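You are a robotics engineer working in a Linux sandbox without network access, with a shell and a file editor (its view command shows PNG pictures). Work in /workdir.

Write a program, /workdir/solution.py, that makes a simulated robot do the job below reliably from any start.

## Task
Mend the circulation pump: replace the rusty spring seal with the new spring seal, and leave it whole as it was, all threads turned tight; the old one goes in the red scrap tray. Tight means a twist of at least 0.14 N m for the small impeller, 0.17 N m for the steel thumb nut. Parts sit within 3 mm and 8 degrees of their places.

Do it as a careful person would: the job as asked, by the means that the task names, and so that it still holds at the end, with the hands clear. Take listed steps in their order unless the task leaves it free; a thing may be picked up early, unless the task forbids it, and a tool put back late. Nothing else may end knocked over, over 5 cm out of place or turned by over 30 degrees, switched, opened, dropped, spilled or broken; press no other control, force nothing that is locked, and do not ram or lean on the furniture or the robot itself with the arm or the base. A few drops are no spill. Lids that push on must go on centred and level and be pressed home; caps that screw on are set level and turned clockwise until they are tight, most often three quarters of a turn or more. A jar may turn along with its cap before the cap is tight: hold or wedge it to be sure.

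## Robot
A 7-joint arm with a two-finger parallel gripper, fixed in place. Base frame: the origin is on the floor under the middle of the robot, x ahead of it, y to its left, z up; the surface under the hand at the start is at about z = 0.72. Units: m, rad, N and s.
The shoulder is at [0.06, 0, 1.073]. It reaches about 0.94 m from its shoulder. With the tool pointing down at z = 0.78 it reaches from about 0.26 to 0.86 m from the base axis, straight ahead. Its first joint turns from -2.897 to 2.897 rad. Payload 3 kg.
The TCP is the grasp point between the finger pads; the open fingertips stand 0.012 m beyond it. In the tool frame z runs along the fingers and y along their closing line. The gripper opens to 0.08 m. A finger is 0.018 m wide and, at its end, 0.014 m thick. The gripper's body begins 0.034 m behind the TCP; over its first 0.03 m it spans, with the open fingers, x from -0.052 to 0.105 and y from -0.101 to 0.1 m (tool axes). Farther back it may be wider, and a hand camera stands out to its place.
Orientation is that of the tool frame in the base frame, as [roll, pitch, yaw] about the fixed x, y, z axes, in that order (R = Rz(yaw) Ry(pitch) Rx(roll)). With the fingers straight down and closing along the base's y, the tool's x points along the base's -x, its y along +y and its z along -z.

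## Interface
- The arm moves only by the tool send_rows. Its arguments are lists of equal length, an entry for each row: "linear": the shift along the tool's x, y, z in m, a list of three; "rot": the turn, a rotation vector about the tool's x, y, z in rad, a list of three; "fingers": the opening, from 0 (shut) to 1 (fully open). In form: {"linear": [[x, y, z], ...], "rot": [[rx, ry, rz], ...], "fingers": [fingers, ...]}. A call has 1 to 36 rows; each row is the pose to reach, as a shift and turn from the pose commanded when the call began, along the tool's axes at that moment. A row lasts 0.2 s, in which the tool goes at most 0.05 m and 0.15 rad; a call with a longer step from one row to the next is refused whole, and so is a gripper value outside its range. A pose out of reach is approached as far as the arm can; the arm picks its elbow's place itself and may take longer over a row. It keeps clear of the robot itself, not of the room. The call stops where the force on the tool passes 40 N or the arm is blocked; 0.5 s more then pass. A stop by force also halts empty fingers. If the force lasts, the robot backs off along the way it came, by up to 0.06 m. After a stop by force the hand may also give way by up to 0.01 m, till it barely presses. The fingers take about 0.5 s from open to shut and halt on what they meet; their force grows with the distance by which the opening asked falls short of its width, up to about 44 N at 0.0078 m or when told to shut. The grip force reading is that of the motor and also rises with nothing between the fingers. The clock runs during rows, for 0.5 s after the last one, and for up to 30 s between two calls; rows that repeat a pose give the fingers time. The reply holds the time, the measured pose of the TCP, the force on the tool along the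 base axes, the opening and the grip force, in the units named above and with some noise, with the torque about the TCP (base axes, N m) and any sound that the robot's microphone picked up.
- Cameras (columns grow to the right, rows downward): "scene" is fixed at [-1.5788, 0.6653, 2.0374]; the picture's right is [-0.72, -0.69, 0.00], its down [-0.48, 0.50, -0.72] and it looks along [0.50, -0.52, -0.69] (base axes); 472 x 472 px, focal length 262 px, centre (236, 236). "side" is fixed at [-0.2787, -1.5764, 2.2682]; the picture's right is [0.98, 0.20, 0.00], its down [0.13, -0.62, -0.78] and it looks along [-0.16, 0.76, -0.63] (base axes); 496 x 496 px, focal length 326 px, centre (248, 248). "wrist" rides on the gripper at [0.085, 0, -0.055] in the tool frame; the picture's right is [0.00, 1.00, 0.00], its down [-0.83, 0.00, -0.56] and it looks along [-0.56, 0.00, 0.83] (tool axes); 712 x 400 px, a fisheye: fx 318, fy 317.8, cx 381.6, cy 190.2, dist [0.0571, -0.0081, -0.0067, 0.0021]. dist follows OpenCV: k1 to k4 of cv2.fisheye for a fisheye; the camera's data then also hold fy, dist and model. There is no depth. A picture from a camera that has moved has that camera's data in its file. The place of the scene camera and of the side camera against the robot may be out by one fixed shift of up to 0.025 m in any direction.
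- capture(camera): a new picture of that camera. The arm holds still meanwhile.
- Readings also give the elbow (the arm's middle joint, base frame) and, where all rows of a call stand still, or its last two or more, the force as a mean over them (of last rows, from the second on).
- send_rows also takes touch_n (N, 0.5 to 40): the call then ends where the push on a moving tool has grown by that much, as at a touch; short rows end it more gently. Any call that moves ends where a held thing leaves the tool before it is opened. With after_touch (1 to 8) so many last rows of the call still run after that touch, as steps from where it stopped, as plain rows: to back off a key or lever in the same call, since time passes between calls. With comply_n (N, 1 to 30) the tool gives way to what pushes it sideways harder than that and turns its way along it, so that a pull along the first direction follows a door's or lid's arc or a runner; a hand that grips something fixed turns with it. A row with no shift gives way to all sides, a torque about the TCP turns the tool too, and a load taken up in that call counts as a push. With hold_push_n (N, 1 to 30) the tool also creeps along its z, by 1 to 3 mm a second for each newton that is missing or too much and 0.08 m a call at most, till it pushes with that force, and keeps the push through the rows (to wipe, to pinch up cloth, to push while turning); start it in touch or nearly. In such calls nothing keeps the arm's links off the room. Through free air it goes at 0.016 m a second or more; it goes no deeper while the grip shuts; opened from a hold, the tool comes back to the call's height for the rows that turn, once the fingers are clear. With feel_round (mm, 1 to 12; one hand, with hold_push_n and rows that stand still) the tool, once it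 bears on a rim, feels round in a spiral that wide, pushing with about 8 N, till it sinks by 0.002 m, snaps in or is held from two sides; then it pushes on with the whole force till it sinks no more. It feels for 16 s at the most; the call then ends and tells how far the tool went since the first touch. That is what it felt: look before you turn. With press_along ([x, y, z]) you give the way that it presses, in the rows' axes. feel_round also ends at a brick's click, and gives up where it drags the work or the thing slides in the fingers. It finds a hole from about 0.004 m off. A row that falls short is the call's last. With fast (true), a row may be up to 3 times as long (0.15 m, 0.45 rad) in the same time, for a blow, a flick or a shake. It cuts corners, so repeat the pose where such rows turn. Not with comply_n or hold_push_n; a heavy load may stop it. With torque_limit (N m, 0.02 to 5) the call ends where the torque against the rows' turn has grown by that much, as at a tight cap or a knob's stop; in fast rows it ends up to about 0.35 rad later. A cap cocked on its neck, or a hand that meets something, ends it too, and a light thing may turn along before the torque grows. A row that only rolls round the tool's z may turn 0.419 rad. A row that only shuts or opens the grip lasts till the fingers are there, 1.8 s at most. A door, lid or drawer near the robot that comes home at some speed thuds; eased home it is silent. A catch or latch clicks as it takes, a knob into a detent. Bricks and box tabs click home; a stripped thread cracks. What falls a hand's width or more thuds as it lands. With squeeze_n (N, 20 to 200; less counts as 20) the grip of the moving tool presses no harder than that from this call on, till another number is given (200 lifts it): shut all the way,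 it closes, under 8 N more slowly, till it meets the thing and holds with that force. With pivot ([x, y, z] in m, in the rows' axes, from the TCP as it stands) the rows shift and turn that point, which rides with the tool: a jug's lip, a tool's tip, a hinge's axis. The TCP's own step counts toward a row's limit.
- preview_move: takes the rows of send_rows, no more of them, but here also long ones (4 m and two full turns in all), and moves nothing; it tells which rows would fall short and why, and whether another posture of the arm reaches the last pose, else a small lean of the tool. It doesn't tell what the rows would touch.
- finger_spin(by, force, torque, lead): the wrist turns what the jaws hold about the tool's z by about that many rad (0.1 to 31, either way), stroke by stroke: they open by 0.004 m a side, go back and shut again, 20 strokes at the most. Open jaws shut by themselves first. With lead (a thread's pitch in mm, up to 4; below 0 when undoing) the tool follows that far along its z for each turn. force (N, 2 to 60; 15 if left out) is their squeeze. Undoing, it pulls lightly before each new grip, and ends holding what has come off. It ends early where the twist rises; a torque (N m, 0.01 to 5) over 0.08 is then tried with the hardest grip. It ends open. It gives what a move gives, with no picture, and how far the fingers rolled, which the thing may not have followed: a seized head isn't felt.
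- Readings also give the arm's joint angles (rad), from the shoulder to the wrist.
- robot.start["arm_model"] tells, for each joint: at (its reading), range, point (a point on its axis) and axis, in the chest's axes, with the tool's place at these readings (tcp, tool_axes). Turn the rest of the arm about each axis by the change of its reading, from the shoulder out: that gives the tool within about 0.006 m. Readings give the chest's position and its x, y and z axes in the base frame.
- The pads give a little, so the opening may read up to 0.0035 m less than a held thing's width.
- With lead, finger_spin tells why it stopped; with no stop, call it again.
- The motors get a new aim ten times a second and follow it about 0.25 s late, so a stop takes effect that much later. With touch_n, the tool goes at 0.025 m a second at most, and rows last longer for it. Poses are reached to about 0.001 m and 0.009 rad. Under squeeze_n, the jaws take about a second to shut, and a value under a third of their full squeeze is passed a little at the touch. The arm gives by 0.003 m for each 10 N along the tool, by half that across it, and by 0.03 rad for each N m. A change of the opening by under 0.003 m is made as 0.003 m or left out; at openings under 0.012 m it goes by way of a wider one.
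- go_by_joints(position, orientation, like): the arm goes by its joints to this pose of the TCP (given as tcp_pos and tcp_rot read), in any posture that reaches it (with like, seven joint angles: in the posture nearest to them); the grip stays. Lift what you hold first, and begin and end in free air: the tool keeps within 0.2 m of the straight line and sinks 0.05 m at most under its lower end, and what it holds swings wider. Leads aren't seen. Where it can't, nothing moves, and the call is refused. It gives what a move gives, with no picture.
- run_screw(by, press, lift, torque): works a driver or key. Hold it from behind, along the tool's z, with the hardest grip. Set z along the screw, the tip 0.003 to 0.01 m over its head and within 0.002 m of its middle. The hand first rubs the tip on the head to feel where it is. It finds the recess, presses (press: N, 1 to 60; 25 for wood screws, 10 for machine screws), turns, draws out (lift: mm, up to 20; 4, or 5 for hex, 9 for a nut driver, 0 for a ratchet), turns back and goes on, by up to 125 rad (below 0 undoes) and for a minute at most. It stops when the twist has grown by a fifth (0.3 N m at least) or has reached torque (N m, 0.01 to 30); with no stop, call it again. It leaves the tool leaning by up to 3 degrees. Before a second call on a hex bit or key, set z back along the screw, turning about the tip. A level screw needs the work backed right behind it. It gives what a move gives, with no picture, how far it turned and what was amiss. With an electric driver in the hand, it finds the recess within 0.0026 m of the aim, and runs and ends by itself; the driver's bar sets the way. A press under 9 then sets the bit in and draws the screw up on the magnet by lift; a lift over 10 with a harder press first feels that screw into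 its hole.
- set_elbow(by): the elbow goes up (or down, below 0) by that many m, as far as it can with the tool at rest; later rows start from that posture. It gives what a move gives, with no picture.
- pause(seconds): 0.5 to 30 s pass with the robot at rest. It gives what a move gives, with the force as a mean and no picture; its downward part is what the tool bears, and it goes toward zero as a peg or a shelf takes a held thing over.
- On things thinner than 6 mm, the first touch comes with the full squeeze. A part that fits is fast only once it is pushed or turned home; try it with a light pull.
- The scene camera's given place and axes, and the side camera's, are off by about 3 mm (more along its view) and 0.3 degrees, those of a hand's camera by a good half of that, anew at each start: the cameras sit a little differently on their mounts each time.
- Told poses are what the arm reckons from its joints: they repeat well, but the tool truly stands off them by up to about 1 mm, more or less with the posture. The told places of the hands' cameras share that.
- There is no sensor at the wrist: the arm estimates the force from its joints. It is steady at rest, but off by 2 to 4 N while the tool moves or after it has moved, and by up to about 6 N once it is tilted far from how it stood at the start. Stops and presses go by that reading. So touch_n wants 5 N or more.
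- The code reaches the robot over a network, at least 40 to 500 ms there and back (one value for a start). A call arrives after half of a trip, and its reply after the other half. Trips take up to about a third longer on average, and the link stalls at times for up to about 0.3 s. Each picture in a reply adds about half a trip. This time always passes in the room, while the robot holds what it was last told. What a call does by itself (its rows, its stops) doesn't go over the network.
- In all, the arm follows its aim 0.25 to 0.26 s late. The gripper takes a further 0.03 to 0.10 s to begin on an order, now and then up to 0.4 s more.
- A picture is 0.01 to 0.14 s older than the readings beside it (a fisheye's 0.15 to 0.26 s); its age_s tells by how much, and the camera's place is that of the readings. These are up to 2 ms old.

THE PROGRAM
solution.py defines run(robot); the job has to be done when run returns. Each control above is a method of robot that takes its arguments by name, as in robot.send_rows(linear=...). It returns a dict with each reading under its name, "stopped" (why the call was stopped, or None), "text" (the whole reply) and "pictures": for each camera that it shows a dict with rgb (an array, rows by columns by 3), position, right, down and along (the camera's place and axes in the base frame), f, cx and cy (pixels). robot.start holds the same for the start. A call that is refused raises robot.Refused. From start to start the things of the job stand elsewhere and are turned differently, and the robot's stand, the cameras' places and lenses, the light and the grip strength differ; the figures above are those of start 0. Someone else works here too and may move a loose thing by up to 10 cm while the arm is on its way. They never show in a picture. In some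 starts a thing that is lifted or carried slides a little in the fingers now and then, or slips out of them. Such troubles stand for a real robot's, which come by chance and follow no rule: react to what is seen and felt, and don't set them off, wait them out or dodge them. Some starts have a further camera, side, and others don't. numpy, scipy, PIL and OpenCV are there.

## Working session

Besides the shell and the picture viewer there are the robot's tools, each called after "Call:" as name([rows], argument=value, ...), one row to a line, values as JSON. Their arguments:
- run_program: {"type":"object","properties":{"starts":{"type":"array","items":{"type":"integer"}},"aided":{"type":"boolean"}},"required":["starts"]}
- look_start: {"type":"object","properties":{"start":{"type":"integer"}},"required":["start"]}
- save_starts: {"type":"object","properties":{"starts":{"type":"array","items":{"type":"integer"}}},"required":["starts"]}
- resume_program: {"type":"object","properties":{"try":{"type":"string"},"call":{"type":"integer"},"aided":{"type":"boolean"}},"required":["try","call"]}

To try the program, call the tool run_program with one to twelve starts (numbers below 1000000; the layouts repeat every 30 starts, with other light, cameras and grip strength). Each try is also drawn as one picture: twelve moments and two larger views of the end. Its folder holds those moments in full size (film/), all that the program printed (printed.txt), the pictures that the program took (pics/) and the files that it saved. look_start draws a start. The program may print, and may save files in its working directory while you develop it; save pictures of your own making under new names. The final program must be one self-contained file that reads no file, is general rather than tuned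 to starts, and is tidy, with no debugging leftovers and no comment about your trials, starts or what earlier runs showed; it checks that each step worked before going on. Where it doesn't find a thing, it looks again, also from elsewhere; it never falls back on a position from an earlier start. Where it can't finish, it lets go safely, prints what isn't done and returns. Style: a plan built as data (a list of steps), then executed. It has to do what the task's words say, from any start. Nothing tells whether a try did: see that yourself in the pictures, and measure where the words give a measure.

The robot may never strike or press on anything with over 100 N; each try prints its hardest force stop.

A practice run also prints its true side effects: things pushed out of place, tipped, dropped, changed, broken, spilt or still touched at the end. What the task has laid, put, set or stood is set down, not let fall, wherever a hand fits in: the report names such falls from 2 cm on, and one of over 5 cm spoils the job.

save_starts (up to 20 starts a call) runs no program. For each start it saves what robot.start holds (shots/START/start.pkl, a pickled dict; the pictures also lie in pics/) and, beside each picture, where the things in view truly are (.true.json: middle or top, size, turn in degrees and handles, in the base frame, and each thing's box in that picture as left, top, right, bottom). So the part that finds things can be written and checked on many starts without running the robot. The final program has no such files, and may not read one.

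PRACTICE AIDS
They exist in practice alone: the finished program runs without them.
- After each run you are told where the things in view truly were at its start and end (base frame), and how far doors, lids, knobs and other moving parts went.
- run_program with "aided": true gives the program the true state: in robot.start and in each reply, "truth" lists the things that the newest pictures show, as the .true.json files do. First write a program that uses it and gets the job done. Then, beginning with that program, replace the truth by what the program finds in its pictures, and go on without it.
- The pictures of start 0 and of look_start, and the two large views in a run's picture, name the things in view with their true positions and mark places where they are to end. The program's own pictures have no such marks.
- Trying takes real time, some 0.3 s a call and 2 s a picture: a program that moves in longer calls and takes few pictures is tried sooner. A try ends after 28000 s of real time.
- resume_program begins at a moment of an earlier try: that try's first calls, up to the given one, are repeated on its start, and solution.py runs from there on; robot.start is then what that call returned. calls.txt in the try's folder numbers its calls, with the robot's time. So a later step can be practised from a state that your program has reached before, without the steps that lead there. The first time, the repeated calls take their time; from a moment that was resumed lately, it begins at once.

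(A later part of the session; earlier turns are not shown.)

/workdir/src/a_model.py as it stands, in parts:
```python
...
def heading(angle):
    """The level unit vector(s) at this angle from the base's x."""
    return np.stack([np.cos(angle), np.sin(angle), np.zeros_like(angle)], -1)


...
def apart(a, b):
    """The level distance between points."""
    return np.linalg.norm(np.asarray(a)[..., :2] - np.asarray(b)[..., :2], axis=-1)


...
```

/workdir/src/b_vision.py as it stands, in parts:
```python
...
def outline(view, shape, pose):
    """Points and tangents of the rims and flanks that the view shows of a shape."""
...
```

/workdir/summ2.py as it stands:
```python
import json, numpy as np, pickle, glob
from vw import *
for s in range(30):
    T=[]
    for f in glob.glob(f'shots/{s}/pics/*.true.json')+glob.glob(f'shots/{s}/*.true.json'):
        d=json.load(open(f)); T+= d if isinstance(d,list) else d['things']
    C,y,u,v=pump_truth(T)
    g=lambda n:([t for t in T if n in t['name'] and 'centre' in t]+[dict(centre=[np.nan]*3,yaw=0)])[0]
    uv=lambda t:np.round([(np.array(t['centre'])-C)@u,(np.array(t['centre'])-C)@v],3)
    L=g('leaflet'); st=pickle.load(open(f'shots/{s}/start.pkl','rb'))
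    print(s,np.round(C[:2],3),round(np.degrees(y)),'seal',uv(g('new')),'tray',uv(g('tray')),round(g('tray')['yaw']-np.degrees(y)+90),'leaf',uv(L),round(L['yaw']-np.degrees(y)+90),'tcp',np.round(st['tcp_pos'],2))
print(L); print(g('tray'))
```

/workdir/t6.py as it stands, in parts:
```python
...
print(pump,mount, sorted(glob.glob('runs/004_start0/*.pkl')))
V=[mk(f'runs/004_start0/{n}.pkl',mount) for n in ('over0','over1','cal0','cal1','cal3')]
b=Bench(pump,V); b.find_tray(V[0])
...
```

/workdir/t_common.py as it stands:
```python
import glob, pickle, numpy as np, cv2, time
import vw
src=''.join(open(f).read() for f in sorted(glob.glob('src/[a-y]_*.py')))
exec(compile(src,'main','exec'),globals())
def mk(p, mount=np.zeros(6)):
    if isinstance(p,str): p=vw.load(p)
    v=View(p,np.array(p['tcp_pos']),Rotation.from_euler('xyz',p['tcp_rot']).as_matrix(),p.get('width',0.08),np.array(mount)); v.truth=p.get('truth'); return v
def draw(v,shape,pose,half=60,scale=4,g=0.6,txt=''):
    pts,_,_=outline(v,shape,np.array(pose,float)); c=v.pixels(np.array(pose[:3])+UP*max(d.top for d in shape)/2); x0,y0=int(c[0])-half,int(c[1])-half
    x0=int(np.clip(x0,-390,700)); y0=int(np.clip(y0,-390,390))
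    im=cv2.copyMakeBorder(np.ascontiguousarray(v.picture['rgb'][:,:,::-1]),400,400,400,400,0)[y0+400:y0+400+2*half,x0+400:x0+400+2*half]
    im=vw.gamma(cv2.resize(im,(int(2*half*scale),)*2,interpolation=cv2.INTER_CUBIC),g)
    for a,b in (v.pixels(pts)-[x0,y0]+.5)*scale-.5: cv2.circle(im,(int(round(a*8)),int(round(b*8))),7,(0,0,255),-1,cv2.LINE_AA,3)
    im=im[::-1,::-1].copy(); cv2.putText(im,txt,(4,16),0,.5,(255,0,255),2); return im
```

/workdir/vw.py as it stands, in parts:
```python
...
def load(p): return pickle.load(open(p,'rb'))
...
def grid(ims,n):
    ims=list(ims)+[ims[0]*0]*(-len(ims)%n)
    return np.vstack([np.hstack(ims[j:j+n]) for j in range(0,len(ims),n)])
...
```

```bash
cd /workdir && sed -i "s/for n in ('over0','over1','cal0','cal1','cal3')\]/for n in ('pumptop','leaf0','leaf1','pump0','pump1','pump2')]/" t6.py && python3 t6.py
```

```text
[0.55573277 0.24378945 0.72       0.78364064] [-0.00068219 -0.00119206 -0.00186997 -0.00166416 -0.00201788  0.00085757] ['runs/004_start0/leaf0.pkl', 'runs/004_start0/leaf1.pkl', 'runs/004_start0/leaf2.pkl', 'runs/004_start0/leafb0.pkl', 'runs/004_start0/leafb1.pkl', 'runs/004_start0/leafb2.pkl', 'runs/004_start0/pump0.pkl', 'runs/004_start0/pump1.pkl', 'runs/004_start0/pump2.pkl', 'runs/004_start0/pump3.pkl', 'runs/004_start0/pump4.pkl', 'runs/004_start0/pumpside0.pkl', 'runs/004_start0/pumpside1.pkl', 'runs/004_start0/pumptop.pkl']
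008_start0/h0.pkl 0.92 seal d0.29 [-0.2  0. ] | nut d0.17 [ 0.4 -0.4] | nut d0.18 [ 0.6 -0.2]
008_start0/h1.pkl 0.86 seal d0.29 [-0.1  0. ] | nut d0.17 [ 0.7 -0.4] | nut d0.20 [ 0.3 -0.3] | nut d0.18 [ 0.9 -0.2]
008_start0/h2.pkl 0.96 seal d0.29 [ 0.2 -0.6] | nut d0.17 [ 0.4 -0.6] | nut d0.18 [ 0.5 -0.5]
008_start0/h3.pkl 0.9 seal d0.12 [ 0.4 -0.6] | housing d0.00 [ 0.6 -0.3] y-0.2
008_start0/in0.pkl 0.9 seal d0.29 [-0.1  0. ] | housing d0.18 [ 0.9 -0.1] y-0.1 | nut d0.17 [ 0.6 -0.4] | nut d0.20 [ 0.3 -1.1] | nut d0.18 [ 1.1 -0.7]
008_start0/in1.pkl 0.87 seal d0.29 [ 0.2 -0.3] | housing d0.18 [ 1.  -0.1] y-0.1 | nut d0.18 [ 0.7 -0.2] | nut d0.18 [ 0.8 -0.5] | nut d0.18 [ 1.3 -0.4]
008_start0/in2.pkl 0.89 seal d0.29 [-0.1  0.1] | housing d0.19 [ 1.1 -0.1] y125.0 | nut d0.18 [ 0.4 -0.1] | nut d0.20 [ 0.7 -0.4]
008_start0/in3.pkl 0.87 seal d0.29 MISS [-0.79 -0.21  0.35] | housing d0.18 [0.6 0.2] y-125.1 | nut d0.17 [ 0.7 -0.4] | nut d0.20 [ 0.3 -0.6] | nut d0.18 [ 0.9 -0.4]
008_start0/nut_before.pkl 0.86 
008_start0/nut_off0.pkl 0.87 seal d0.24 [0.6 0.4]
008_start0/nut_off1.pkl 0.87 nut d0.14 [1.1 0.2]
008_start0/nut_off2.pkl 0.87 seal d0.30 MISS [ 0.13 -0.29  0.38] | nut d0.24 [1.  1.2] | nut d0.21 [1.5 1.1]
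008_start0/nut_up0.pkl 0.9 seal d0.24 [ 0.  -0.1]
008_start0/nut_up1.pkl 0.9 nut d0.14 [ 0.4 -0.1]
008_start0/nut_up2.pkl 0.9 seal d0.30 [-0.1  0. ]
009_start0/i0.pkl 0.87 seal d0.29 MISS [-0.59 -0.32  0.44] | ring d0.19 [ 2.  -0.5] | housing d0.18 [1.5 0.1] y-125.1 | nut d0.17 [ 1.8 -0.4] | nut d0.20 [ 1.4 -0.6] | nut d0.18 [ 1.9 -0.5]
009_start0/i1.pkl 0.84 ring d0.19 MISS [-0.07  0.03 -0.22] | nut d0.20 MISS [-0.14 -0.04  0.1 ]
009_start0/i2.pkl 0.84 nut d0.20 [0.1 0.4] | nut d0.18 [0.1 0.5]
009_start0/i3.pkl 0.85 seal d0.29 [0.5 0.2] | ring d0.19 [ 1.1 -0.9] | housing d0.18 MISS [-0.25 -0.06  0.2 ] | nut d0.17 [ 1.2 -0.6] | nut d0.20 [1.  0.7] | nut d0.18 [ 1.1 -0.3]
009_start0/i4.pkl 0.88 seal d0.29 MISS [-0.   -0.52  0.59] | ring d0.19 [ 1.2 -0.8] | housing d0.18 [1.  0.2] y-109.9 | nut d0.17 [ 1.  -0.4] | nut d0.20 [ 0.6 -0.6] | nut d0.18 [ 1.1 -0.5]
009_start0/i5.pkl 0.92 seal d0.29 [ 0.2 -0.1] | ring d0.19 [ 1.  -0.5] | housing d0.18 [0.9 0.1] y-0.1 | nut d0.17 [ 0.6 -0. ] | nut d0.20 [ 0.2 -0.5] | nut d0.18 [ 0.7 -0. ]
009_start0/i6.pkl 0.78 seal d0.10 [1.7 1.8] | impeller d0.00 [1.3 1.5]
009_start0/r0.pkl 0.84 nut d0.17 [ 1.1 -0.5] | nut d0.20 [ 0.5 -0.4] | nut d0.18 [ 1.2 -0.4]
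009_start0/r1.pkl 0.84 nut d0.17 [ 1.  -0.4] | nut d0.20 [ 0.3 -0.2] | nut d0.18 [ 0.9 -0.1]
009_start0/r2.pkl 0.87 seal d0.29 MISS [-0.74 -0.23  0.37] | housing d0.18 [ 1.  -0.2] y-125.1 | nut d0.17 [ 0.6 -0.2] | nut d0.20 [ 0.3 -0.3] | nut d0.18 [ 0.7 -0.2]
009_start0/r3.pkl 0.76 ring d0.00 [ 1.1 -0. ] | nut d0.07 [1.3 0. ]
009_start0/s0.pkl 0.87 seal d0.29 MISS [-0.69 -0.25  0.39] | ring d0.19 [ 0.9 -0.5] | housing d0.18 [0.8 0. ] y-125.1 | nut d0.17 [ 0.7 -0.2] | nut d0.20 [ 0.3 -0.3] | nut d0.18 [ 0.9 -0.4]
009_start0/s1.pkl 0.85 ring d0.19 [ 1. -1.] | housing d0.18 [ 0.9 -0.1] y-125.2 | nut d0.17 [ 0.9 -0.4] | nut d0.20 [ 0.3 -0.5] | nut d0.18 [ 0.9 -0.5]
010_start0/end.pkl 0.84 housing d0.08 [0.  0.3] y-0.4 | old d0.28 MISS [-0.84  0.17 -0.02]
010_start0/g0.pkl 0.77 
010_start0/g1.pkl 0.76 
010_start0/g2.pkl 0.81 housing d0.11 [ 0.  -0.1] y125.0 | old d0.27 MISS [-0.8   0.13  0.01]
010_start0/g3.pkl 0.81 housing d0.12 [ 0.  -0.2] y125.1
010_start0/j0.pkl 0.87 nut d0.30 [-1.1  1.5]
010_start0/j1.pkl 0.84 
010_start0/j2.pkl 0.83 
010_start0/k.pkl 0.82 housing d0.08 [ 0.6 -0.1] y-167.7
010_start0/k0.pkl 0.87 housing d0.11 [ 0.  -0.2] y0.8 | old d0.09 MISS [-1.07  0.06  0.04]
010_start0/k0a.pkl 0.79 housing d0.11 [ 1.  -0.4] y10.4
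010_start0/k1.pkl 0.84 old d0.25 [10.7  4.3]
010_start0/k1a.pkl 0.73 
010_start0/k2.pkl 0.85 housing d0.08 [0.6 0.4] y-125.3 | old d0.28 MISS [-0.63  0.07  0.07]
010_start0/k2a.pkl 0.82 old d0.27 MISS [-0.56  0.06  0.07]
010_start0/q0.pkl 0.76 
010_start0/q1.pkl 0.73 
010_start0/q2.pkl 0.76 
010_start0/s2.pkl 0.81 seal d0.29 [0. 1.] | ring d0.19 [ 1.1 -1.1] | housing d0.18 [ 0.6 -0.2] y110.7 | nut d0.17 [ 1.4 -0.7] | nut d0.20 [ 0.5 -0.3] | nut d0.18 [ 1.2 -0.2]
010_start0/s3.pkl 0.86 seal d0.29 [0.7 0. ] | ring d0.19 [ 1.3 -1. ] | housing d0.18 [ 0.5 -0. ] y124.1 | nut d0.17 [ 1.3 -0.6] | nut d0.20 [ 0.7 -0.2] | nut d0.18 [ 1.3 -0.1]
010_start0/s4.pkl 0.8 impeller d0.13 [-1.7  0.1] | old d0.00 [-1.3  1.1]
010_start0/s5.pkl 0.9 impeller d0.10 [1.1 0.3] | old d0.10 [-1.3  1.9]
010_start0/s6.pkl 0.84 ring d0.19 [ 1.  -0.8] | housing d0.18 [ 0.6 -0.1] y123.9 | nut d0.17 [ 1.3 -0.4] | nut d0.20 [0.8 1. ] | nut d0.18 [ 1.2 -0.3]
010_start0/s7.pkl 0.81 ring d0.19 [ 1.  -1.2] | housing d0.18 [ 0.6 -0.6] y110.1 | nut d0.17 [ 1.3 -0.7] | nut d0.20 [ 0.3 -0.7] | nut d0.18 [ 1.  -0.5]
010_start0/s8.pkl 0.86 ring d0.19 [ 1.1 -0.7] | housing d0.18 [ 0.4 -0.2] y123.6 | nut d0.17 [ 1.1 -0.4] | nut d0.20 [0.9 0.3] | nut d0.18 [1.3 0.2]
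012_start0/end.pkl 0.93 nut d0.11 [ 0.9 -1.8]
012_start0/g0.pkl 0.93 nut d0.17 [ 0.7 -0.4] | nut d0.18 [ 0.6 -0.2]
012_start0/g1.pkl 0.88 nut d0.17 [ 1.  -0.4] | nut d0.20 [ 0.4 -0.6] | nut d0.18 [ 1.1 -0.6]
012_start0/g2.pkl 0.86 nut d0.17 [ 0.6 -0.4] | nut d0.20 [ 0.3 -0.5] | nut d0.18 [ 0.5 -0.3]
012_start0/g3.pkl 0.9 nut d0.17 [ 0.5 -0.5] | nut d0.20 [ 0.2 -0.9] | nut d0.18 [ 0.4 -0.2]
012_start0/j0.pkl 0.87 ring d0.19 [ 0.8 -0.7] | housing d0.18 [ 0.7 -0.4] y-125.3 | nut d0.17 [ 0.8 -0.2] | nut d0.20 [ 0.3 -0.5] | nut d0.18 [ 0.7 -0.2]
012_start0/j1.pkl 0.85 ring d0.19 [ 1.3 -0.8] | housing d0.18 [ 0.6 -0.4] y124.2 | nut d0.17 [ 1.3 -0.7] | nut d0.20 [1.1 0.7] | nut d0.18 [ 1.3 -0.4]
012_start0/j2.pkl 0.84 ring d0.19 MISS [-0.42  0.05 -0.25] | nut d0.17 [ 1.  -0.4] | nut d0.20 [ 0.7 -0.4] | nut d0.18 [ 1.1 -0.4]
012_start0/k.pkl 0.86 nut d0.15 [ 1.1 -1.6]
012_start0/k0.pkl 0.87 nut d0.22 [ 1.6 -0.9] | nut d0.22 [ 1.3 -0.1]
012_start0/k0a.pkl 0.86 nut d0.22 [ 1.6 -0.7] | nut d0.22 MISS [-0.33 -0.07  0.15]
012_start0/k1.pkl 0.87 nut d0.13 [ 1.2 -0.2] | nut d0.05 [ 1.1 -0.7]
012_start0/k1a.pkl 0.86 nut d0.13 [ 1.5 -0.5] | nut d0.05 [ 1.4 -0.8]
012_start0/k2.pkl 0.87 nut d0.15 [ 1.8 -0.1]
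012_start0/k2a.pkl 0.86 nut d0.15 [ 1.3 -0.3]
012_start0/q0.pkl 0.86 housing d0.18 [ 0.7 -0.5] y-125.2 | nut d0.17 [ 0.9 -0.6] | nut d0.20 [ 0.5 -0.7] | nut d0.18 [ 0.9 -0.6]
012_start0/q1.pkl 0.85 housing d0.18 [ 0.7 -0.3] y-125.2 | nut d0.17 [ 1.5 -0.6] | nut d0.20 [ 0.7 -0.6] | nut d0.18 [ 1.1 -0.5]
012_start0/q2.pkl 0.88 housing d0.18 [ 0.8 -0.7] y-110.1 | nut d0.17 [ 0.3 -0.4] | nut d0.20 [-0.  -0.7] | nut d0.18 [ 0.5 -0.4]
```

```bash
cd /workdir && python3 summ2.py | cut -c1-170; python3 -c "
import pickle
s=pickle.load(open('shots/0/start.pkl','rb')); print(s['arm_model']); print(s.keys()); print({k:v for k,v in s['pictures']['wrist'].items() if k!='rgb'})"; grep -h "err" runs/012_start0/log.txt | tr -d '\n'
```

```text
0 [0.555 0.243] 45 seal [-0.004  0.291] tray [-0.022  0.389] 91 leaf [0.209 0.104] -4 tcp [0.41 0.32 1.07]
1 [0.519 0.42 ] 45 seal [-0.081  0.231] tray [nan nan] 45 leaf [nan nan] 45 tcp [0.35 0.33 1.12]
2 [0.625 0.455] 45 seal [-0.013  0.112] tray [nan nan] 45 leaf [nan nan] 45 tcp [0.44 0.23 1.12]
3 [0.59 0.42] 45 seal [0.081 0.156] tray [nan nan] 45 leaf [nan nan] 45 tcp [0.44 0.2  1.07]
4 [0.59 0.42] 45 seal [-0.03   0.207] tray [nan nan] 45 leaf [nan nan] 45 tcp [0.49 0.26 1.11]
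5 [0.625 0.243] 45 seal [0.022 0.181] tray [nan nan] 45 leaf [nan nan] 45 tcp [ 0.39 -0.    1.09]
6 [0.555 0.314] 45 seal [-0.083  0.225] tray [0.064 0.187] 163 leaf [nan nan] 45 tcp [0.17 0.51 1.05]
7 [0.625 0.314] 45 seal [0.136 0.139] tray [-0.032  0.17 ] 30 leaf [nan nan] 45 tcp [0.28 0.32 1.12]
8 [0.59 0.42] 45 seal [0.081 0.184] tray [nan nan] 45 leaf [nan nan] 45 tcp [0.35 0.24 1.12]
9 [0.59 0.42] 45 seal [0.068 0.193] tray [nan nan] 45 leaf [nan nan] 45 tcp [0.39 0.14 1.12]
10 [0.484 0.385] 45 seal [0.013 0.18 ] tray [nan nan] 45 leaf [nan nan] 45 tcp [0.46 0.08 1.11]
11 [0.555 0.385] 45 seal [-0.108  0.157] tray [0.047 0.277] 5 leaf [nan nan] 45 tcp [0.29 0.48 1.12]
12 [0.625 0.314] 45 seal [0.118 0.141] tray [nan nan] 45 leaf [nan nan] 45 tcp [0.36 0.32 1.09]
13 [0.625 0.385] 45 seal [0.086 0.114] tray [nan nan] 45 leaf [nan nan] 45 tcp [0.08 0.45 1.15]
14 [0.22  0.566] 90 seal [0.102 0.087] tray [nan nan] 0 leaf [nan nan] 0 tcp [0.41 0.25 1.07]
15 [0.555 0.314] 45 seal [-0.048  0.11 ] tray [nan nan] 45 leaf [nan nan] 45 tcp [0.08 0.44 1.07]
16 [0.661 0.42 ] 45 seal [-0.049  0.215] tray [nan nan] 45 leaf [nan nan] 45 tcp [0.51 0.22 1.09]
17 [0.59  0.279] 45 seal [0.109 0.165] tray [nan nan] 45 leaf [nan nan] 45 tcp [ 0.5  -0.11  1.13]
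18 [0.555 0.385] 45 seal [-0.076  0.2  ] tray [nan nan] 45 leaf [nan nan] 45 tcp [0.37 0.29 1.05]
19 [0.59  0.279] 45 seal [-0.088  0.202] tray [nan nan] 45 leaf [nan nan] 45 tcp [0.37 0.01 1.13]
20 [0.625 0.314] 45 seal [-0.068  0.299] tray [nan nan] 45 leaf [nan nan] 45 tcp [0.41 0.16 1.08]
21 [0.59  0.279] 45 seal [0.076 0.18 ] tray [nan nan] 45 leaf [nan nan] 45 tcp [0.12 0.37 1.14]
22 [0.59  0.279] 45 seal [-0.025  0.202] tray [nan nan] 45 leaf [nan nan] 45 tcp [ 0.47 -0.11  1.12]
23 [0.519 0.42 ] 45 seal [-0.102  0.359] tray [nan nan] 45 leaf [nan nan] 45 tcp [0.48 0.01 1.13]
24 [0.59  0.279] 45 seal [-0.037  0.221] tray [nan nan] 45 leaf [nan nan] 45 tcp [0.4  0.03 1.15]
25 [0.555 0.456] 45 seal [-0.081  0.157] tray [0.05  0.245] -33 leaf [nan nan] 45 tcp [0.38 0.41 1.05]
26 [0.59  0.208] 45 seal [0.111 0.027] tray [nan nan] 45 leaf [nan nan] 45 tcp [0.52 0.19 1.15]
27 [0.661 0.35 ] 45 seal [-0.064  0.344] tray [nan nan] 45 leaf [nan nan] 45 tcp [0.17 0.35 1.09]
28 [0.484 0.314] 45 seal [0.035 0.247] tray [nan nan] 45 leaf [nan nan] 45 tcp [0.39 0.14 1.12]
29 [0.625 0.243] 45 seal [-0.063  0.133] tray [nan nan] 45 leaf [nan nan] 45 tcp [ 0.44 -0.    1.14]
{'centre': [nan, nan, nan], 'yaw': 0}
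{'centre': [nan, nan, nan], 'yaw': 0}
{'at': [0.73461, -0.21747, 0.00122, 2.31116, -0.00052, 1.0472, 0.73758], 'range': [[-2.86234, 2.86234], [-1.72788, 1.72788], [-2.86234, 2.86234], [0.10472, 3.03687], [-2.86234, 2.86234], [-0.57596, 3.12414], [-3.64774, 2.07694]], 'point': [[0.06, 0.0, 0.0], [0.06, 0.0, 0.0], [0.0094, -0.0457, 0.3086], [0.0691, 0.0084, 0.3264], [0.3463, 0.2593, 0.2061], [0.3463, 0.2593, 0.2061], [0.4116, 0.3183, 0.0991]], 'axis': [[0.0, 0.0, 1.0], [-0.6703, 0.7421, 0.0], [-0.1601, -0.1446, 0.9764], [-0.6711, 0.7413, -0.0003], [0.6424, 0.5813, -0.4994], [-0.6713, 0.7412, -0.0007], [0.001, -0.0001, -1.0]], 'slides': [False, False, False, False, False, False, False], 'tcp': [0.4117, 0.3183, -0.0009], 'tool_axes': [[-1.0, 0.0015, -0.001], [0.0015, 1.0, -0.0001], [0.001, -0.0001, -1.0]]}
dict_keys(['stopped', 'text', 'time_s', 'tcp_pos', 'tcp_rot', 'wrist_force', 'ft_torque', 'width', 'grip_force', 'joint angles', 'elbow', 'chest position', 'chest axes', 'pictures', 'arm_model'])
{'position': array([0.3267, 0.3185, 1.1267]), 'right': array([-3.e-04,  1.e+00,  6.e-04]), 'down': array([ 8.265e-01, -1.000e-04,  5.630e-01]), 'along': array([ 5.630e-01,  7.000e-04, -8.265e-01]), 'f': 318.0, 'cx': 381.6, 'cy': 190.2, 'fy': 317.8, 'dist': array([ 0.0571, -0.0081, -0.0067,  0.0021]), 'model': 'fisheye', 'age_s': 0.233}
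   err [-0.1 -0.4 -1.5]   err [-0.1 -0.6  0.5]   err [0.9 0.2 0.5]   err [ 0.2 -0.7 -0.5]   err [-0.5  0.1 -0.3]   err [ 0.4 -0.6  0. ]   err [0.8 0.1 0.6]   err [-0.7  0.3 -0.7]   err [-0.2 -0.5  0.7]   err [0.  0.4 0.2]   err [0.  0.4 0. ]   err [ 0.  -0.9  0.2]   err [ 0.2 -0.8 -0.5]   err [-0.1 -0.3  0.2]   err [-0.1 -0.3  0.2]   err [ 0.3 -1.  -0.5]   err [-0.4  0.   0.3]   err [-0.3  0.   0.3]   err [ 0.  -0.8 -0.5]   err [ 0.6  0.2 -0.3]   err [-0.2 -0.6  0.5]   err [ 0.7  0.2 -0.1]   err [-0.6  0.2 -0.1]   err [ 0.1 -0.6 -0.3]   err [ 0.7 -0.   0.8]   err [ 0.1  1.  -0.1]   err [ 0.2 -0.6  0. ]   err [0.4 0.2 0.2]   err [-0.2 -0.6 -0.9]   err [0.5 0.  0.2]   err [ 0.2 -0.  -0.3]   err [ 0.4  0.1 -0.3]   err [-0.1  0.5  0.5]   err [ 0.   0.6 -0.7]   err [-0.6  0.6  0.5]   err [ 0.2 -0.1 -0.7]
```

```bash
cd /workdir && cat > t7.py <<'EOF'
from t_common import *
M=pickle.load(open('mounts.pkl','rb')); pump,mount=M['004_start0']
K={'nut':NUT,'housing':HOUSING,'wear':RING,'impeller':IMPELLER,'new':NEW_SEAL,'rusty':OLD_SEAL}
ims=[]
for f in sorted(glob.glob('runs/00[89]_start0/*.pkl')+glob.glob('runs/012_start0/*.pkl')+glob.glob('runs/010_start0/s*.pkl')):
    v=mk(f,mount)
    for t in v.truth:
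        k=[K[n] for n in K if n in t['name'] and 'centre' in t]
        if not k: continue
        k=k[0]; c=np.array(t['centre'])
        if k is HOUSING: c=c+0.0035*heading(np.radians(t['yaw']+90))
        if apart(c,v.tcp)>0.005 or abs(v.opening-k.width+0.001)>0.003 or abs(v.tcp[2]-k.grip-t['foot_top_z'][0])>0.006: continue
        guess=np.r_[v.tcp+v.axes[:,2]*k.grip,np.radians(t['yaw']+90)]
        pose,m=fit(v,k.shape,guess,0.004,'xyw' if k.keyed else 'xy')
        loc=lambda p:np.round((p[:3]-v.tcp)@v.axes*1000,1)
        true=np.r_[c[:2],t['foot_top_z'][0]]
        print(f[5:],t['name'],'fit',loc(pose),round(m,2),'true',loc(true),round(np.degrees(pose[3]-guess[3]),1),round(outline(v,k.shape,pose)[2],2))
        ims.append(draw(v,k.shape,pose,half=70 if k is not HOUSING else 140,scale=2 if k is not HOUSING else 1,txt=f[5:8]+f[15:-4]))
cv2.imwrite('v/a.png',vw.grid(ims[::2][:15],5))
EOF
python3 t7.py
```

```text
008_start0/h1.pkl small pump housing fit [-1.2  0.5 74. ] 0.59 true [-0.4  1.5 73.6] -0.2 0.94
008_start0/h2.pkl small pump housing fit [-1.2  0.5 74. ] 0.68 true [-0.2  1.2 74. ] -0.2 0.92
008_start0/nut_off0.pkl steel thumb nut fit [ 0.8 -0.3 15.5] 0.54 true [ 0.7 -0.5 15.9] 0.0 0.88
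008_start0/nut_off1.pkl steel thumb nut fit [-0.4  0.2 15.5] 0.58 true [-0.1 -0.8 15.6] 0.0 0.86
008_start0/nut_off2.pkl steel thumb nut fit [-0.   0.2 15.5] 0.81 true [-0.1 -0.6 15.6] 0.0 0.86
008_start0/nut_up0.pkl steel thumb nut fit [-0.   0.4 15.5] 0.64 true [ 0.8  1.  16.3] 0.0 0.88
008_start0/nut_up1.pkl steel thumb nut fit [-0.5  0.7 15.5] 0.72 true [ 0.   0.7 15.7] 0.0 0.85
008_start0/nut_up2.pkl steel thumb nut fit [-0.4 -0.1 15.5] 0.55 true [ 0.2  0.4 16.4] 0.0 0.81
009_start0/i2.pkl small impeller fit [-0.2 -0.  33.5] 0.74 true [ 0.5 -0.1 34. ] 0.0 0.79
009_start0/i3.pkl small impeller fit [-0.4  0.2 33.5] 0.64 true [ 0.2 -0.9 35.5] 0.0 0.78
009_start0/i4.pkl small impeller fit [-0.9 -0.2 33.5] 0.63 true [ 0.3  0.2 36. ] 0.0 0.78
009_start0/i5.pkl small impeller fit [-1.  -0.1 33.5] 0.55 true [-0.1  1.2 36.1] 0.0 0.78
009_start0/r1.pkl wear ring fit [-3.2 -0.  13.5] 0.82 true [-0.1  0.3 12.9] 0.0 0.98
009_start0/r2.pkl wear ring fit [-1.6  0.2 13.5] 0.79 true [ 0.1  0.5 12.2] 0.0 0.98
010_start0/s2.pkl rusty spring seal fit [ 3.1  0.3 16.5] 0.34 true [ 0.4 -0.7 16.4] 0.0 0.9
010_start0/s3.pkl rusty spring seal fit [-1.  -0.1 16.5] 0.77 true [ 0.3 -1.3 16.2] 0.0 0.92
010_start0/s5.pkl new spring seal fit [-0.1 -0.3 16.5] 0.75 true [-0.4 -0.1 16.4] 0.0 0.89
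010_start0/s6.pkl new spring seal fit [-0.  -0.1 16.5] 0.78 true [ 0.7 -1.  16.9] 0.0 0.89
010_start0/s7.pkl new spring seal fit [ 4.   1.6 16.5] 0.35 true [ 0.5 -0.8 16.6] 0.0 0.86
012_start0/g0.pkl small pump housing fit [-1.2  0.1 74. ] 0.67 true [-0.5  0.4 73.7] 0.0 0.94
012_start0/g1.pkl small pump housing fit [-1.   0.1 74. ] 0.66 true [-0.2  1.4 73.5] 0.0 0.94
012_start0/g2.pkl small pump housing fit [-0.5  0.2 74. ] 0.58 true [ 0.5  0.8 73.2] 0.0 0.94
012_start0/j0.pkl small impeller fit [-0.4  0.2 33.5] 0.63 true [-0.6  0.7 35.1] 0.0 0.78
012_start0/j1.pkl small impeller fit [ 0.3 -0.2 33.5] 0.69 true [-1.1 -1.1 34.8] 0.0 0.78
012_start0/k.pkl steel thumb nut fit [-0.8  0.3 15.5] 0.72 true [-0.5  0.2 14.9] 0.0 0.83
012_start0/k1.pkl steel thumb nut fit [-1.3 -0.7 15.5] 0.66 true [-0.9 -0.8 15.3] 0.0 0.86
012_start0/k1a.pkl steel thumb nut fit [ 0.3 -0.1 15.5] 0.66 true [-0.5 -1.  16.1] 0.0 0.86
012_start0/k2.pkl steel thumb nut fit [-1.   0.1 15.5] 0.79 true [-0.8 -0.7 15.7] 0.0 0.81
012_start0/k2a.pkl steel thumb nut fit [-1.3 -0.4 15.5] 0.79 true [-1.2 -1.2 15.8] 0.0 0.87
012_start0/q0.pkl wear ring fit [-1.8 -0.  13.5] 0.76 true [ 0.   0.4 12.8] 0.0 0.98
012_start0/q1.pkl wear ring fit [-3.4 -0.  13.5] 0.83 true [-0.3  1.  13.7] 0.0 0.98
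```

View /workdir/v/a.png

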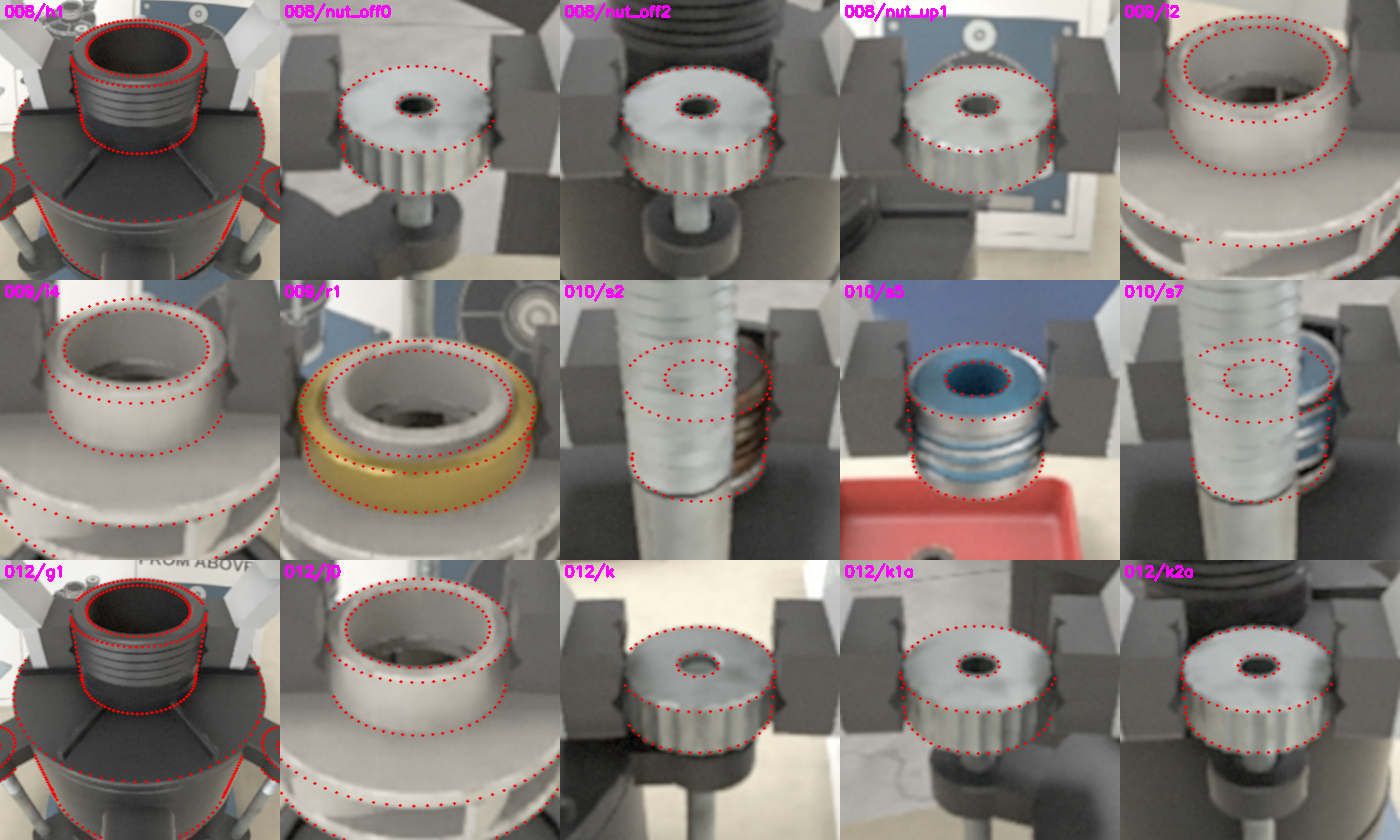

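```bash
cd /workdir && for s in 1 10 11 16 18 19 20 22 23 24 4 6; do echo "== $s"; grep -h "^##" runs/016_start$s/log.txt | grep -v "hover" | sed -e 's/^## //; s/ g [0-9.]*.*//; s/  */ /g; s/tilt/t/; s/yaw/y/; s/\.0 / /g; s/\. / /g; s/\.\]/]/' | awk '{printf "%s; ", $0} END {print ""}' | cut -c1-620; done
```

```text
== 1
2 grip [0 0 9] t 0 y 41 w 0.0218; 3 up [-1 0 9] t 0 y 41 w 0.0218; 4 far [-0 -1 8] t 0 y 41 w 0.0218; 5 back [0 0 9] t 0 y 41 w 0.0218; 7 grip [-0 -0 8] t 0 y 41 w 0.0218; 8 up [-0 -0 9] t 0 y 41 w 0.0218; 9 far [0 0 8] t 0 y 41 w 0.0218; 10 back [-0 -0 8] t 0 y 41 w 0.0218; 12 grip [-1 -0 8] t 0 y 41 w 0.0218; 13 up [-0 -0 9] t 0 y 41 w 0.0218; 14 far [-1 0 8] t 0 y 41 w 0.0218; 15 back [-1 -1 9] t 0 y 41 w 0.0218; 17 grip [-1 0 9] t 0 y 41 w 0.0218; 18 up [-0 -0 8] t 0 y 41 w 0.0218; 19 far [-0 -0 9] t 0 y 41 w 0.0218; 20 back [-0 -1 10] t 0 y 41 w 0.0218; 22 grip [-0 0 8] t 0 y 41 w 0.0218; 23 up [-1 0 8] t 0 
== 10
2 grip [-1 0 8] t 0 y 87 w 0.0221; 3 up [-1 -0 8] t 0 y 87 w 0.0221; 4 far [-1 -1 8] t 0 y 87 w 0.0221; 5 back [-1 0 8] t 0 y 87 w 0.0221; 7 grip [-0 1 9] t 0 y 88 w 0.0221; 8 up [-0 1 8] t 0 y 88 w 0.0221; 9 far [-0 0 9] t 0 y 88 w 0.0221; 10 back [ 1 -0 10] t 0 y 88 w 0.0221; 12 grip [-0 0 9] t 0 y 88 w 0.0221; 13 up [-1 -0 8] t 0 y 88 w 0.0221; 14 far [-1 0 11] t 0 y 88 w 0.0221; 15 back [-1 -0 11] t 0 y 88 w 0.0221; 17 grip [-1 0 8] t 0 y 88 w 0.0221; 18 up [-1 1 8] t 0 y 88 w 0.0221; 19 far [-1 -1 9] t 0 y 88 w 0.0221; 20 back [-1 0 11] t 0 y 87 w 0.0221; 22 grip [-1 0 8] t 0 y 87 w 0.0221; 23 up [-1 -0 9] t
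== 11
2 grip [ 0 -1 9] t 0 y -12 w 0.0223; 3 up [-1 -1 8] t 0 y -12 w 0.0223; 4 far [ 1 -1 9] t 0 y -12 w 0.0223; 5 back [-0 -0 9] t 0 y -12 w 0.0223; 7 grip [ 0 -1 9] t 0 y -12 w 0.0223; 8 up [-1 -1 8] t 0 y -12 w 0.0223; 9 far [ 0 -1 9] t 0 y -14 w 0.0223; 10 back [-0 -1 9] t 0 y -14 w 0.0223; 12 grip [ 0 -1 8] t 1 y -15 w 0.0223; 13 up [ 0 -1 8] t 1 y -15 w 0.0223; 14 far [-0 -0 8] t 1 y -15 w 0.0223; 15 back [-0 -1 8] t 1 y -15 w 0.0223; 17 grip [0 0 8] t 0 y -15 w 0.0223; 18 up [ 0 -0 9] t 0 y -15 w 0.0223; 19 far [ 1 -1 9] t 0 y -15 w 0.0223; 20 back [ 1 -1 9] t 0 y -15 w 0.0223; 22 grip [ 0 -0 9] t 0 y -15 w 0.0
== 16
2 grip [0 1 9] t 0 y 50 w 0.022; 3 up [0 1 8] t 0 y 50 w 0.022; 4 far [ 0 -0 8] t 0 y 50 w 0.022; 5 back [ 0 -0 9] t 0 y 50 w 0.022; 7 grip [1 0 9] t 0 y 50 w 0.0221; 8 up [0 1 8] t 0 y 50 w 0.022; 9 far [1 0 8] t 0 y 50 w 0.022; 10 back [1 0 8] t 0 y 50 w 0.022; 12 grip [ 0 -0 9] t 0 y 50 w 0.0221; 13 up [0 0 8] t 0 y 50 w 0.0221; 14 far [ 1 -0 9] t 0 y 50 w 0.0221; 15 back [ 0 -0 9] t 0 y 50 w 0.0221; 17 grip [-0 0 8] t 0 y 50 w 0.0221; 18 up [-0 0 8] t 0 y 50 w 0.0221; 19 far [-0 -1 8] t 0 y 50 w 0.0221; 20 back [-0 -0 9] t 0 y 50 w 0.0221; 22 grip [-0 -0 9] t 0 y 50 w 0.0221; 23 up [-0 0 8] t 0 y 50 w 0.0221;
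== 18
2 grip [-0 -0 9] t 0 y -115 w 0.0221; 3 up [0 0 8] t 0 y -115 w 0.0221; 4 far [-0 -0 9] t 0 y -115 w 0.0221; 5 back [ 0 -0 9] t 0 y -115 w 0.0221; 7 grip [1 0 8] t 0 y -115 w 0.0221; 8 up [0 1 9] t 0 y -115 w 0.0221; 9 far [ 0 -0 8] t 0 y -115 w 0.0221; stopped in row 5: the held thing left the tool; the commanded pose is now the measured one; 10 lost [ -4 -14 192] t 0 y -108 w 0.0403; 12 grip [-1 -0 9] t 0 y -108 w 0.0218; 13 up [-0 -0 9] t 0 y -108 w 0.0218; 14 far [0 0 9] t 0 y -108 w 0.0218; 15 back [0 0 9] t 0 y -108 w 0.0218; 17 grip [0 0 8] t 0 y -108 w 0.0218; 18 up [ 0 -0 8] t 0 y -108 w 0.0218; 19 far [
== 19
2 grip [1 0 9] t 0 y -136 w 0.0218; 3 up [2 1 8] t 0 y -136 w 0.0218; 4 far [2 0 8] t 0 y -136 w 0.0218; 5 back [2 0 9] t 0 y -136 w 0.0218; 7 grip [ 1 -0 9] t 0 y -136 w 0.0218; 8 up [-0 0 9] t 0 y -136 w 0.0218; 9 far [ 0 -0 9] t 0 y -136 w 0.0218; 10 back [1 0 9] t 0 y -136 w 0.0218; 12 grip [-0 0 9] t 0 y -136 w 0.0218; 13 up [-0 -0 9] t 0 y -136 w 0.0218; 14 far [1 0 8] t 0 y -136 w 0.0218; 15 back [-0 -0 8] t 0 y -136 w 0.0218; 17 grip [-1 0 8] t 0 y -136 w 0.0218; 18 up [-1 0 8] t 0 y -136 w 0.0218; 19 far [-0 -0 9] t 0 y -136 w 0.0218; 20 back [-1 0 8] t 0 y -136 w 0.0218; 22 grip [-1 0 8] t 0 y -136 w 0.
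== 20
2 grip [-0 -0 9] t 0 y 20 w 0.0221; 3 up [-0 0 8] t 0 y 20 w 0.0221; 4 far [-0 -1 8] t 0 y 20 w 0.0221; 5 back [-0 -0 8] t 0 y 20 w 0.0221; 7 grip [-1 -0 9] t 0 y 20 w 0.0221; 8 up [-1 0 8] t 0 y 20 w 0.0221; 9 far [-1 -1 10] t 0 y 20 w 0.0221; stopped in row 3: the held thing left the tool; the commanded pose is now the measured one; 10 lost [ -3 1 192] t 0 y 18 w 0.0402; 12 grip [ 21 -63 8] t 0 y 33 w 0.0173; 13 up [ 20 -63 192] t 0 y 33 w 0.0173; 14 far [ 87 238 193] t 0 y 33 w 0.0173; 15 back [ 21 -63 32] t 0 y 33 w 0.0173; 17 grip [ 0 -0 9] t 0 y 33 w 0.0221; 18 up [-1 -0 9] t 0 y 33 w 0.0221; 19 far [ 0 -0 
== 22
2 grip [0 0 8] t 0 y 98 w 0.0223; 3 up [0 0 8] t 0 y 98 w 0.0223; 4 far [ 0 -0 8] t 0 y 98 w 0.0223; 5 back [-0 -0 9] t 0 y 98 w 0.0223; 7 grip [ 0 -0 8] t 0 y 98 w 0.0223; 8 up [0 0 8] t 0 y 98 w 0.0223; stopped in row 5: the held thing left the tool; the commanded pose is now the measured one; 9 lost [ 6 257 193] t 0 y 64 w 0.0403; 11 grip [-0 0 8] t 0 y 64 w 0.0223; 12 up [-1 0 9] t 0 y 64 w 0.0223; 13 far [-1 0 9] t 0 y 64 w 0.0223; 14 back [-0 0 9] t 0 y 64 w 0.0223; 16 grip [0 0 9] t 0 y 64 w 0.0223; 17 up [-0 0 9] t 0 y 64 w 0.0223; 18 far [ 1 -0 9] t 0 y 64 w 0.0223; 19 back [-0 -0 9] t 0 y 64 w 0.0223; 
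== 23
2 grip [ 1 -1 8] t 0 y -154 w 0.0223; 3 up [-0 -0 7] t 0 y -154 w 0.0223; 4 far [0 1 7] t 0 y -154 w 0.0223; 5 back [1 0 8] t 0 y -154 w 0.0223; 7 grip [-1 -0 8] t 0 y -154 w 0.0223; 8 up [-1 0 8] t 0 y -154 w 0.0223; 9 far [-0 -0 8] t 0 y -155 w 0.0223; 10 back [-1 -1 9] t 0 y -159 w 0.0223; 12 grip [-0 0 8] t 0 y -159 w 0.0223; 13 up [-1 0 8] t 0 y -159 w 0.0223; 14 far [-1 -0 9] t 0 y -159 w 0.0223; 15 back [ 0 -0 9] t 0 y -159 w 0.0223; 17 grip [0 0 8] t 0 y -160 w 0.0223; 18 up [-1 0 9] t 1 y -162 w 0.022; 19 far [0 0 9] t 1 y -162 w 0.022; 20 back [ 0 -0 9] t 0 y -162 w 0.022; 22 grip [0 0 9] t 0 y -162 w 0
== 24
2 grip [0 1 9] t 0 y 58 w 0.0223; 3 up [1 2 9] t 0 y 58 w 0.0223; 4 far [0 1 9] t 0 y 58 w 0.0223; 5 back [0 1 8] t 0 y 58 w 0.0223; 7 grip [-0 1 8] t 0 y 57 w 0.0224; 8 up [-0 1 8] t 0 y 57 w 0.0224; 9 far [0 2 8] t 0 y 57 w 0.0224; 10 back [-0 1 7] t 0 y 57 w 0.0224; 12 grip [-0 1 8] t 0 y 56 w 0.0223; 13 up [1 1 9] t 0 y 56 w 0.0223; 14 far [-0 1 8] t 0 y 56 w 0.0223; 15 back [-0 1 8] t 0 y 56 w 0.0223; 17 grip [-1 2 9] t 0 y 55 w 0.0223; 18 up [-1 1 8] t 0 y 55 w 0.0223; 19 far [-2 1 8] t 0 y 55 w 0.0223; 20 back [-1 2 8] t 0 y 55 w 0.0223; 22 grip [-0 1 8] t 0 y 55 w 0.0223; 23 up [-1 1 9] t 0 y 55 w 0.0223;
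== 4
2 grip [ 0 -0 9] t 0 y -180 w 0.022; 3 up [-1 -0 8] t 0 y -180 w 0.022; 4 far [-0 -1 8] t 0 y -180 w 0.022; 5 back [0 0 9] t 0 y -180 w 0.022; 7 grip [-0 0 9] t 0 y -180 w 0.022; 8 up [-0 -0 10] t 0 y -178 w 0.022; 9 far [-0 -1 12] t 0 y -178 w 0.022; 10 back [-1 -0 11] t 0 y -178 w 0.022; 12 grip [-0 -0 8] t 0 y -178 w 0.022; 13 up [-1 -1 8] t 0 y -178 w 0.022; 14 far [-0 -1 9] t 0 y -178 w 0.022; 15 back [-0 -0 10] t 0 y -178 w 0.022; 17 grip [-0 0 9] t 0 y -178 w 0.022; 18 up [-0 -0 8] t 0 y -178 w 0.022; 19 far [-0 -1 8] t 0 y -178 w 0.022; 20 back [ 0 -0 9] t 0 y -178 w 0.022; 22 grip [-1 0 9] t 0 y -178 w 0
== 6
2 grip [-0 -0 8] t 0 y 102 w 0.0221; 3 up [0 0 9] t 0 y 102 w 0.0221; 4 far [ 1 -2 8] t 0 y 102 w 0.0221; 5 back [0 0 8] t 0 y 102 w 0.0221; 7 grip [-0 0 8] t 0 y 102 w 0.0221; 8 up [-1 -0 8] t 0 y 102 w 0.0221; 9 far [-0 0 8] t 0 y 102 w 0.0221; 10 back [-1 0 9] t 0 y 102 w 0.0221; 12 grip [-1 0 9] t 0 y 102 w 0.0221; 13 up [-0 0 8] t 0 y 102 w 0.0221; 14 far [-1 1 9] t 0 y 102 w 0.0221; 15 back [-1 0 9] t 0 y 102 w 0.0221; 17 grip [-0 1 9] t 0 y 103 w 0.0221; 18 up [-0 -1 8] t 0 y 103 w 0.0221; 19 far [ 0 -0 9] t 0 y 103 w 0.0221; 20 back [1 0 9] t 0 y 103 w 0.0221; 22 grip [-0 -0 8] t 0 y 103 w 0.0221; 23 up [
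```

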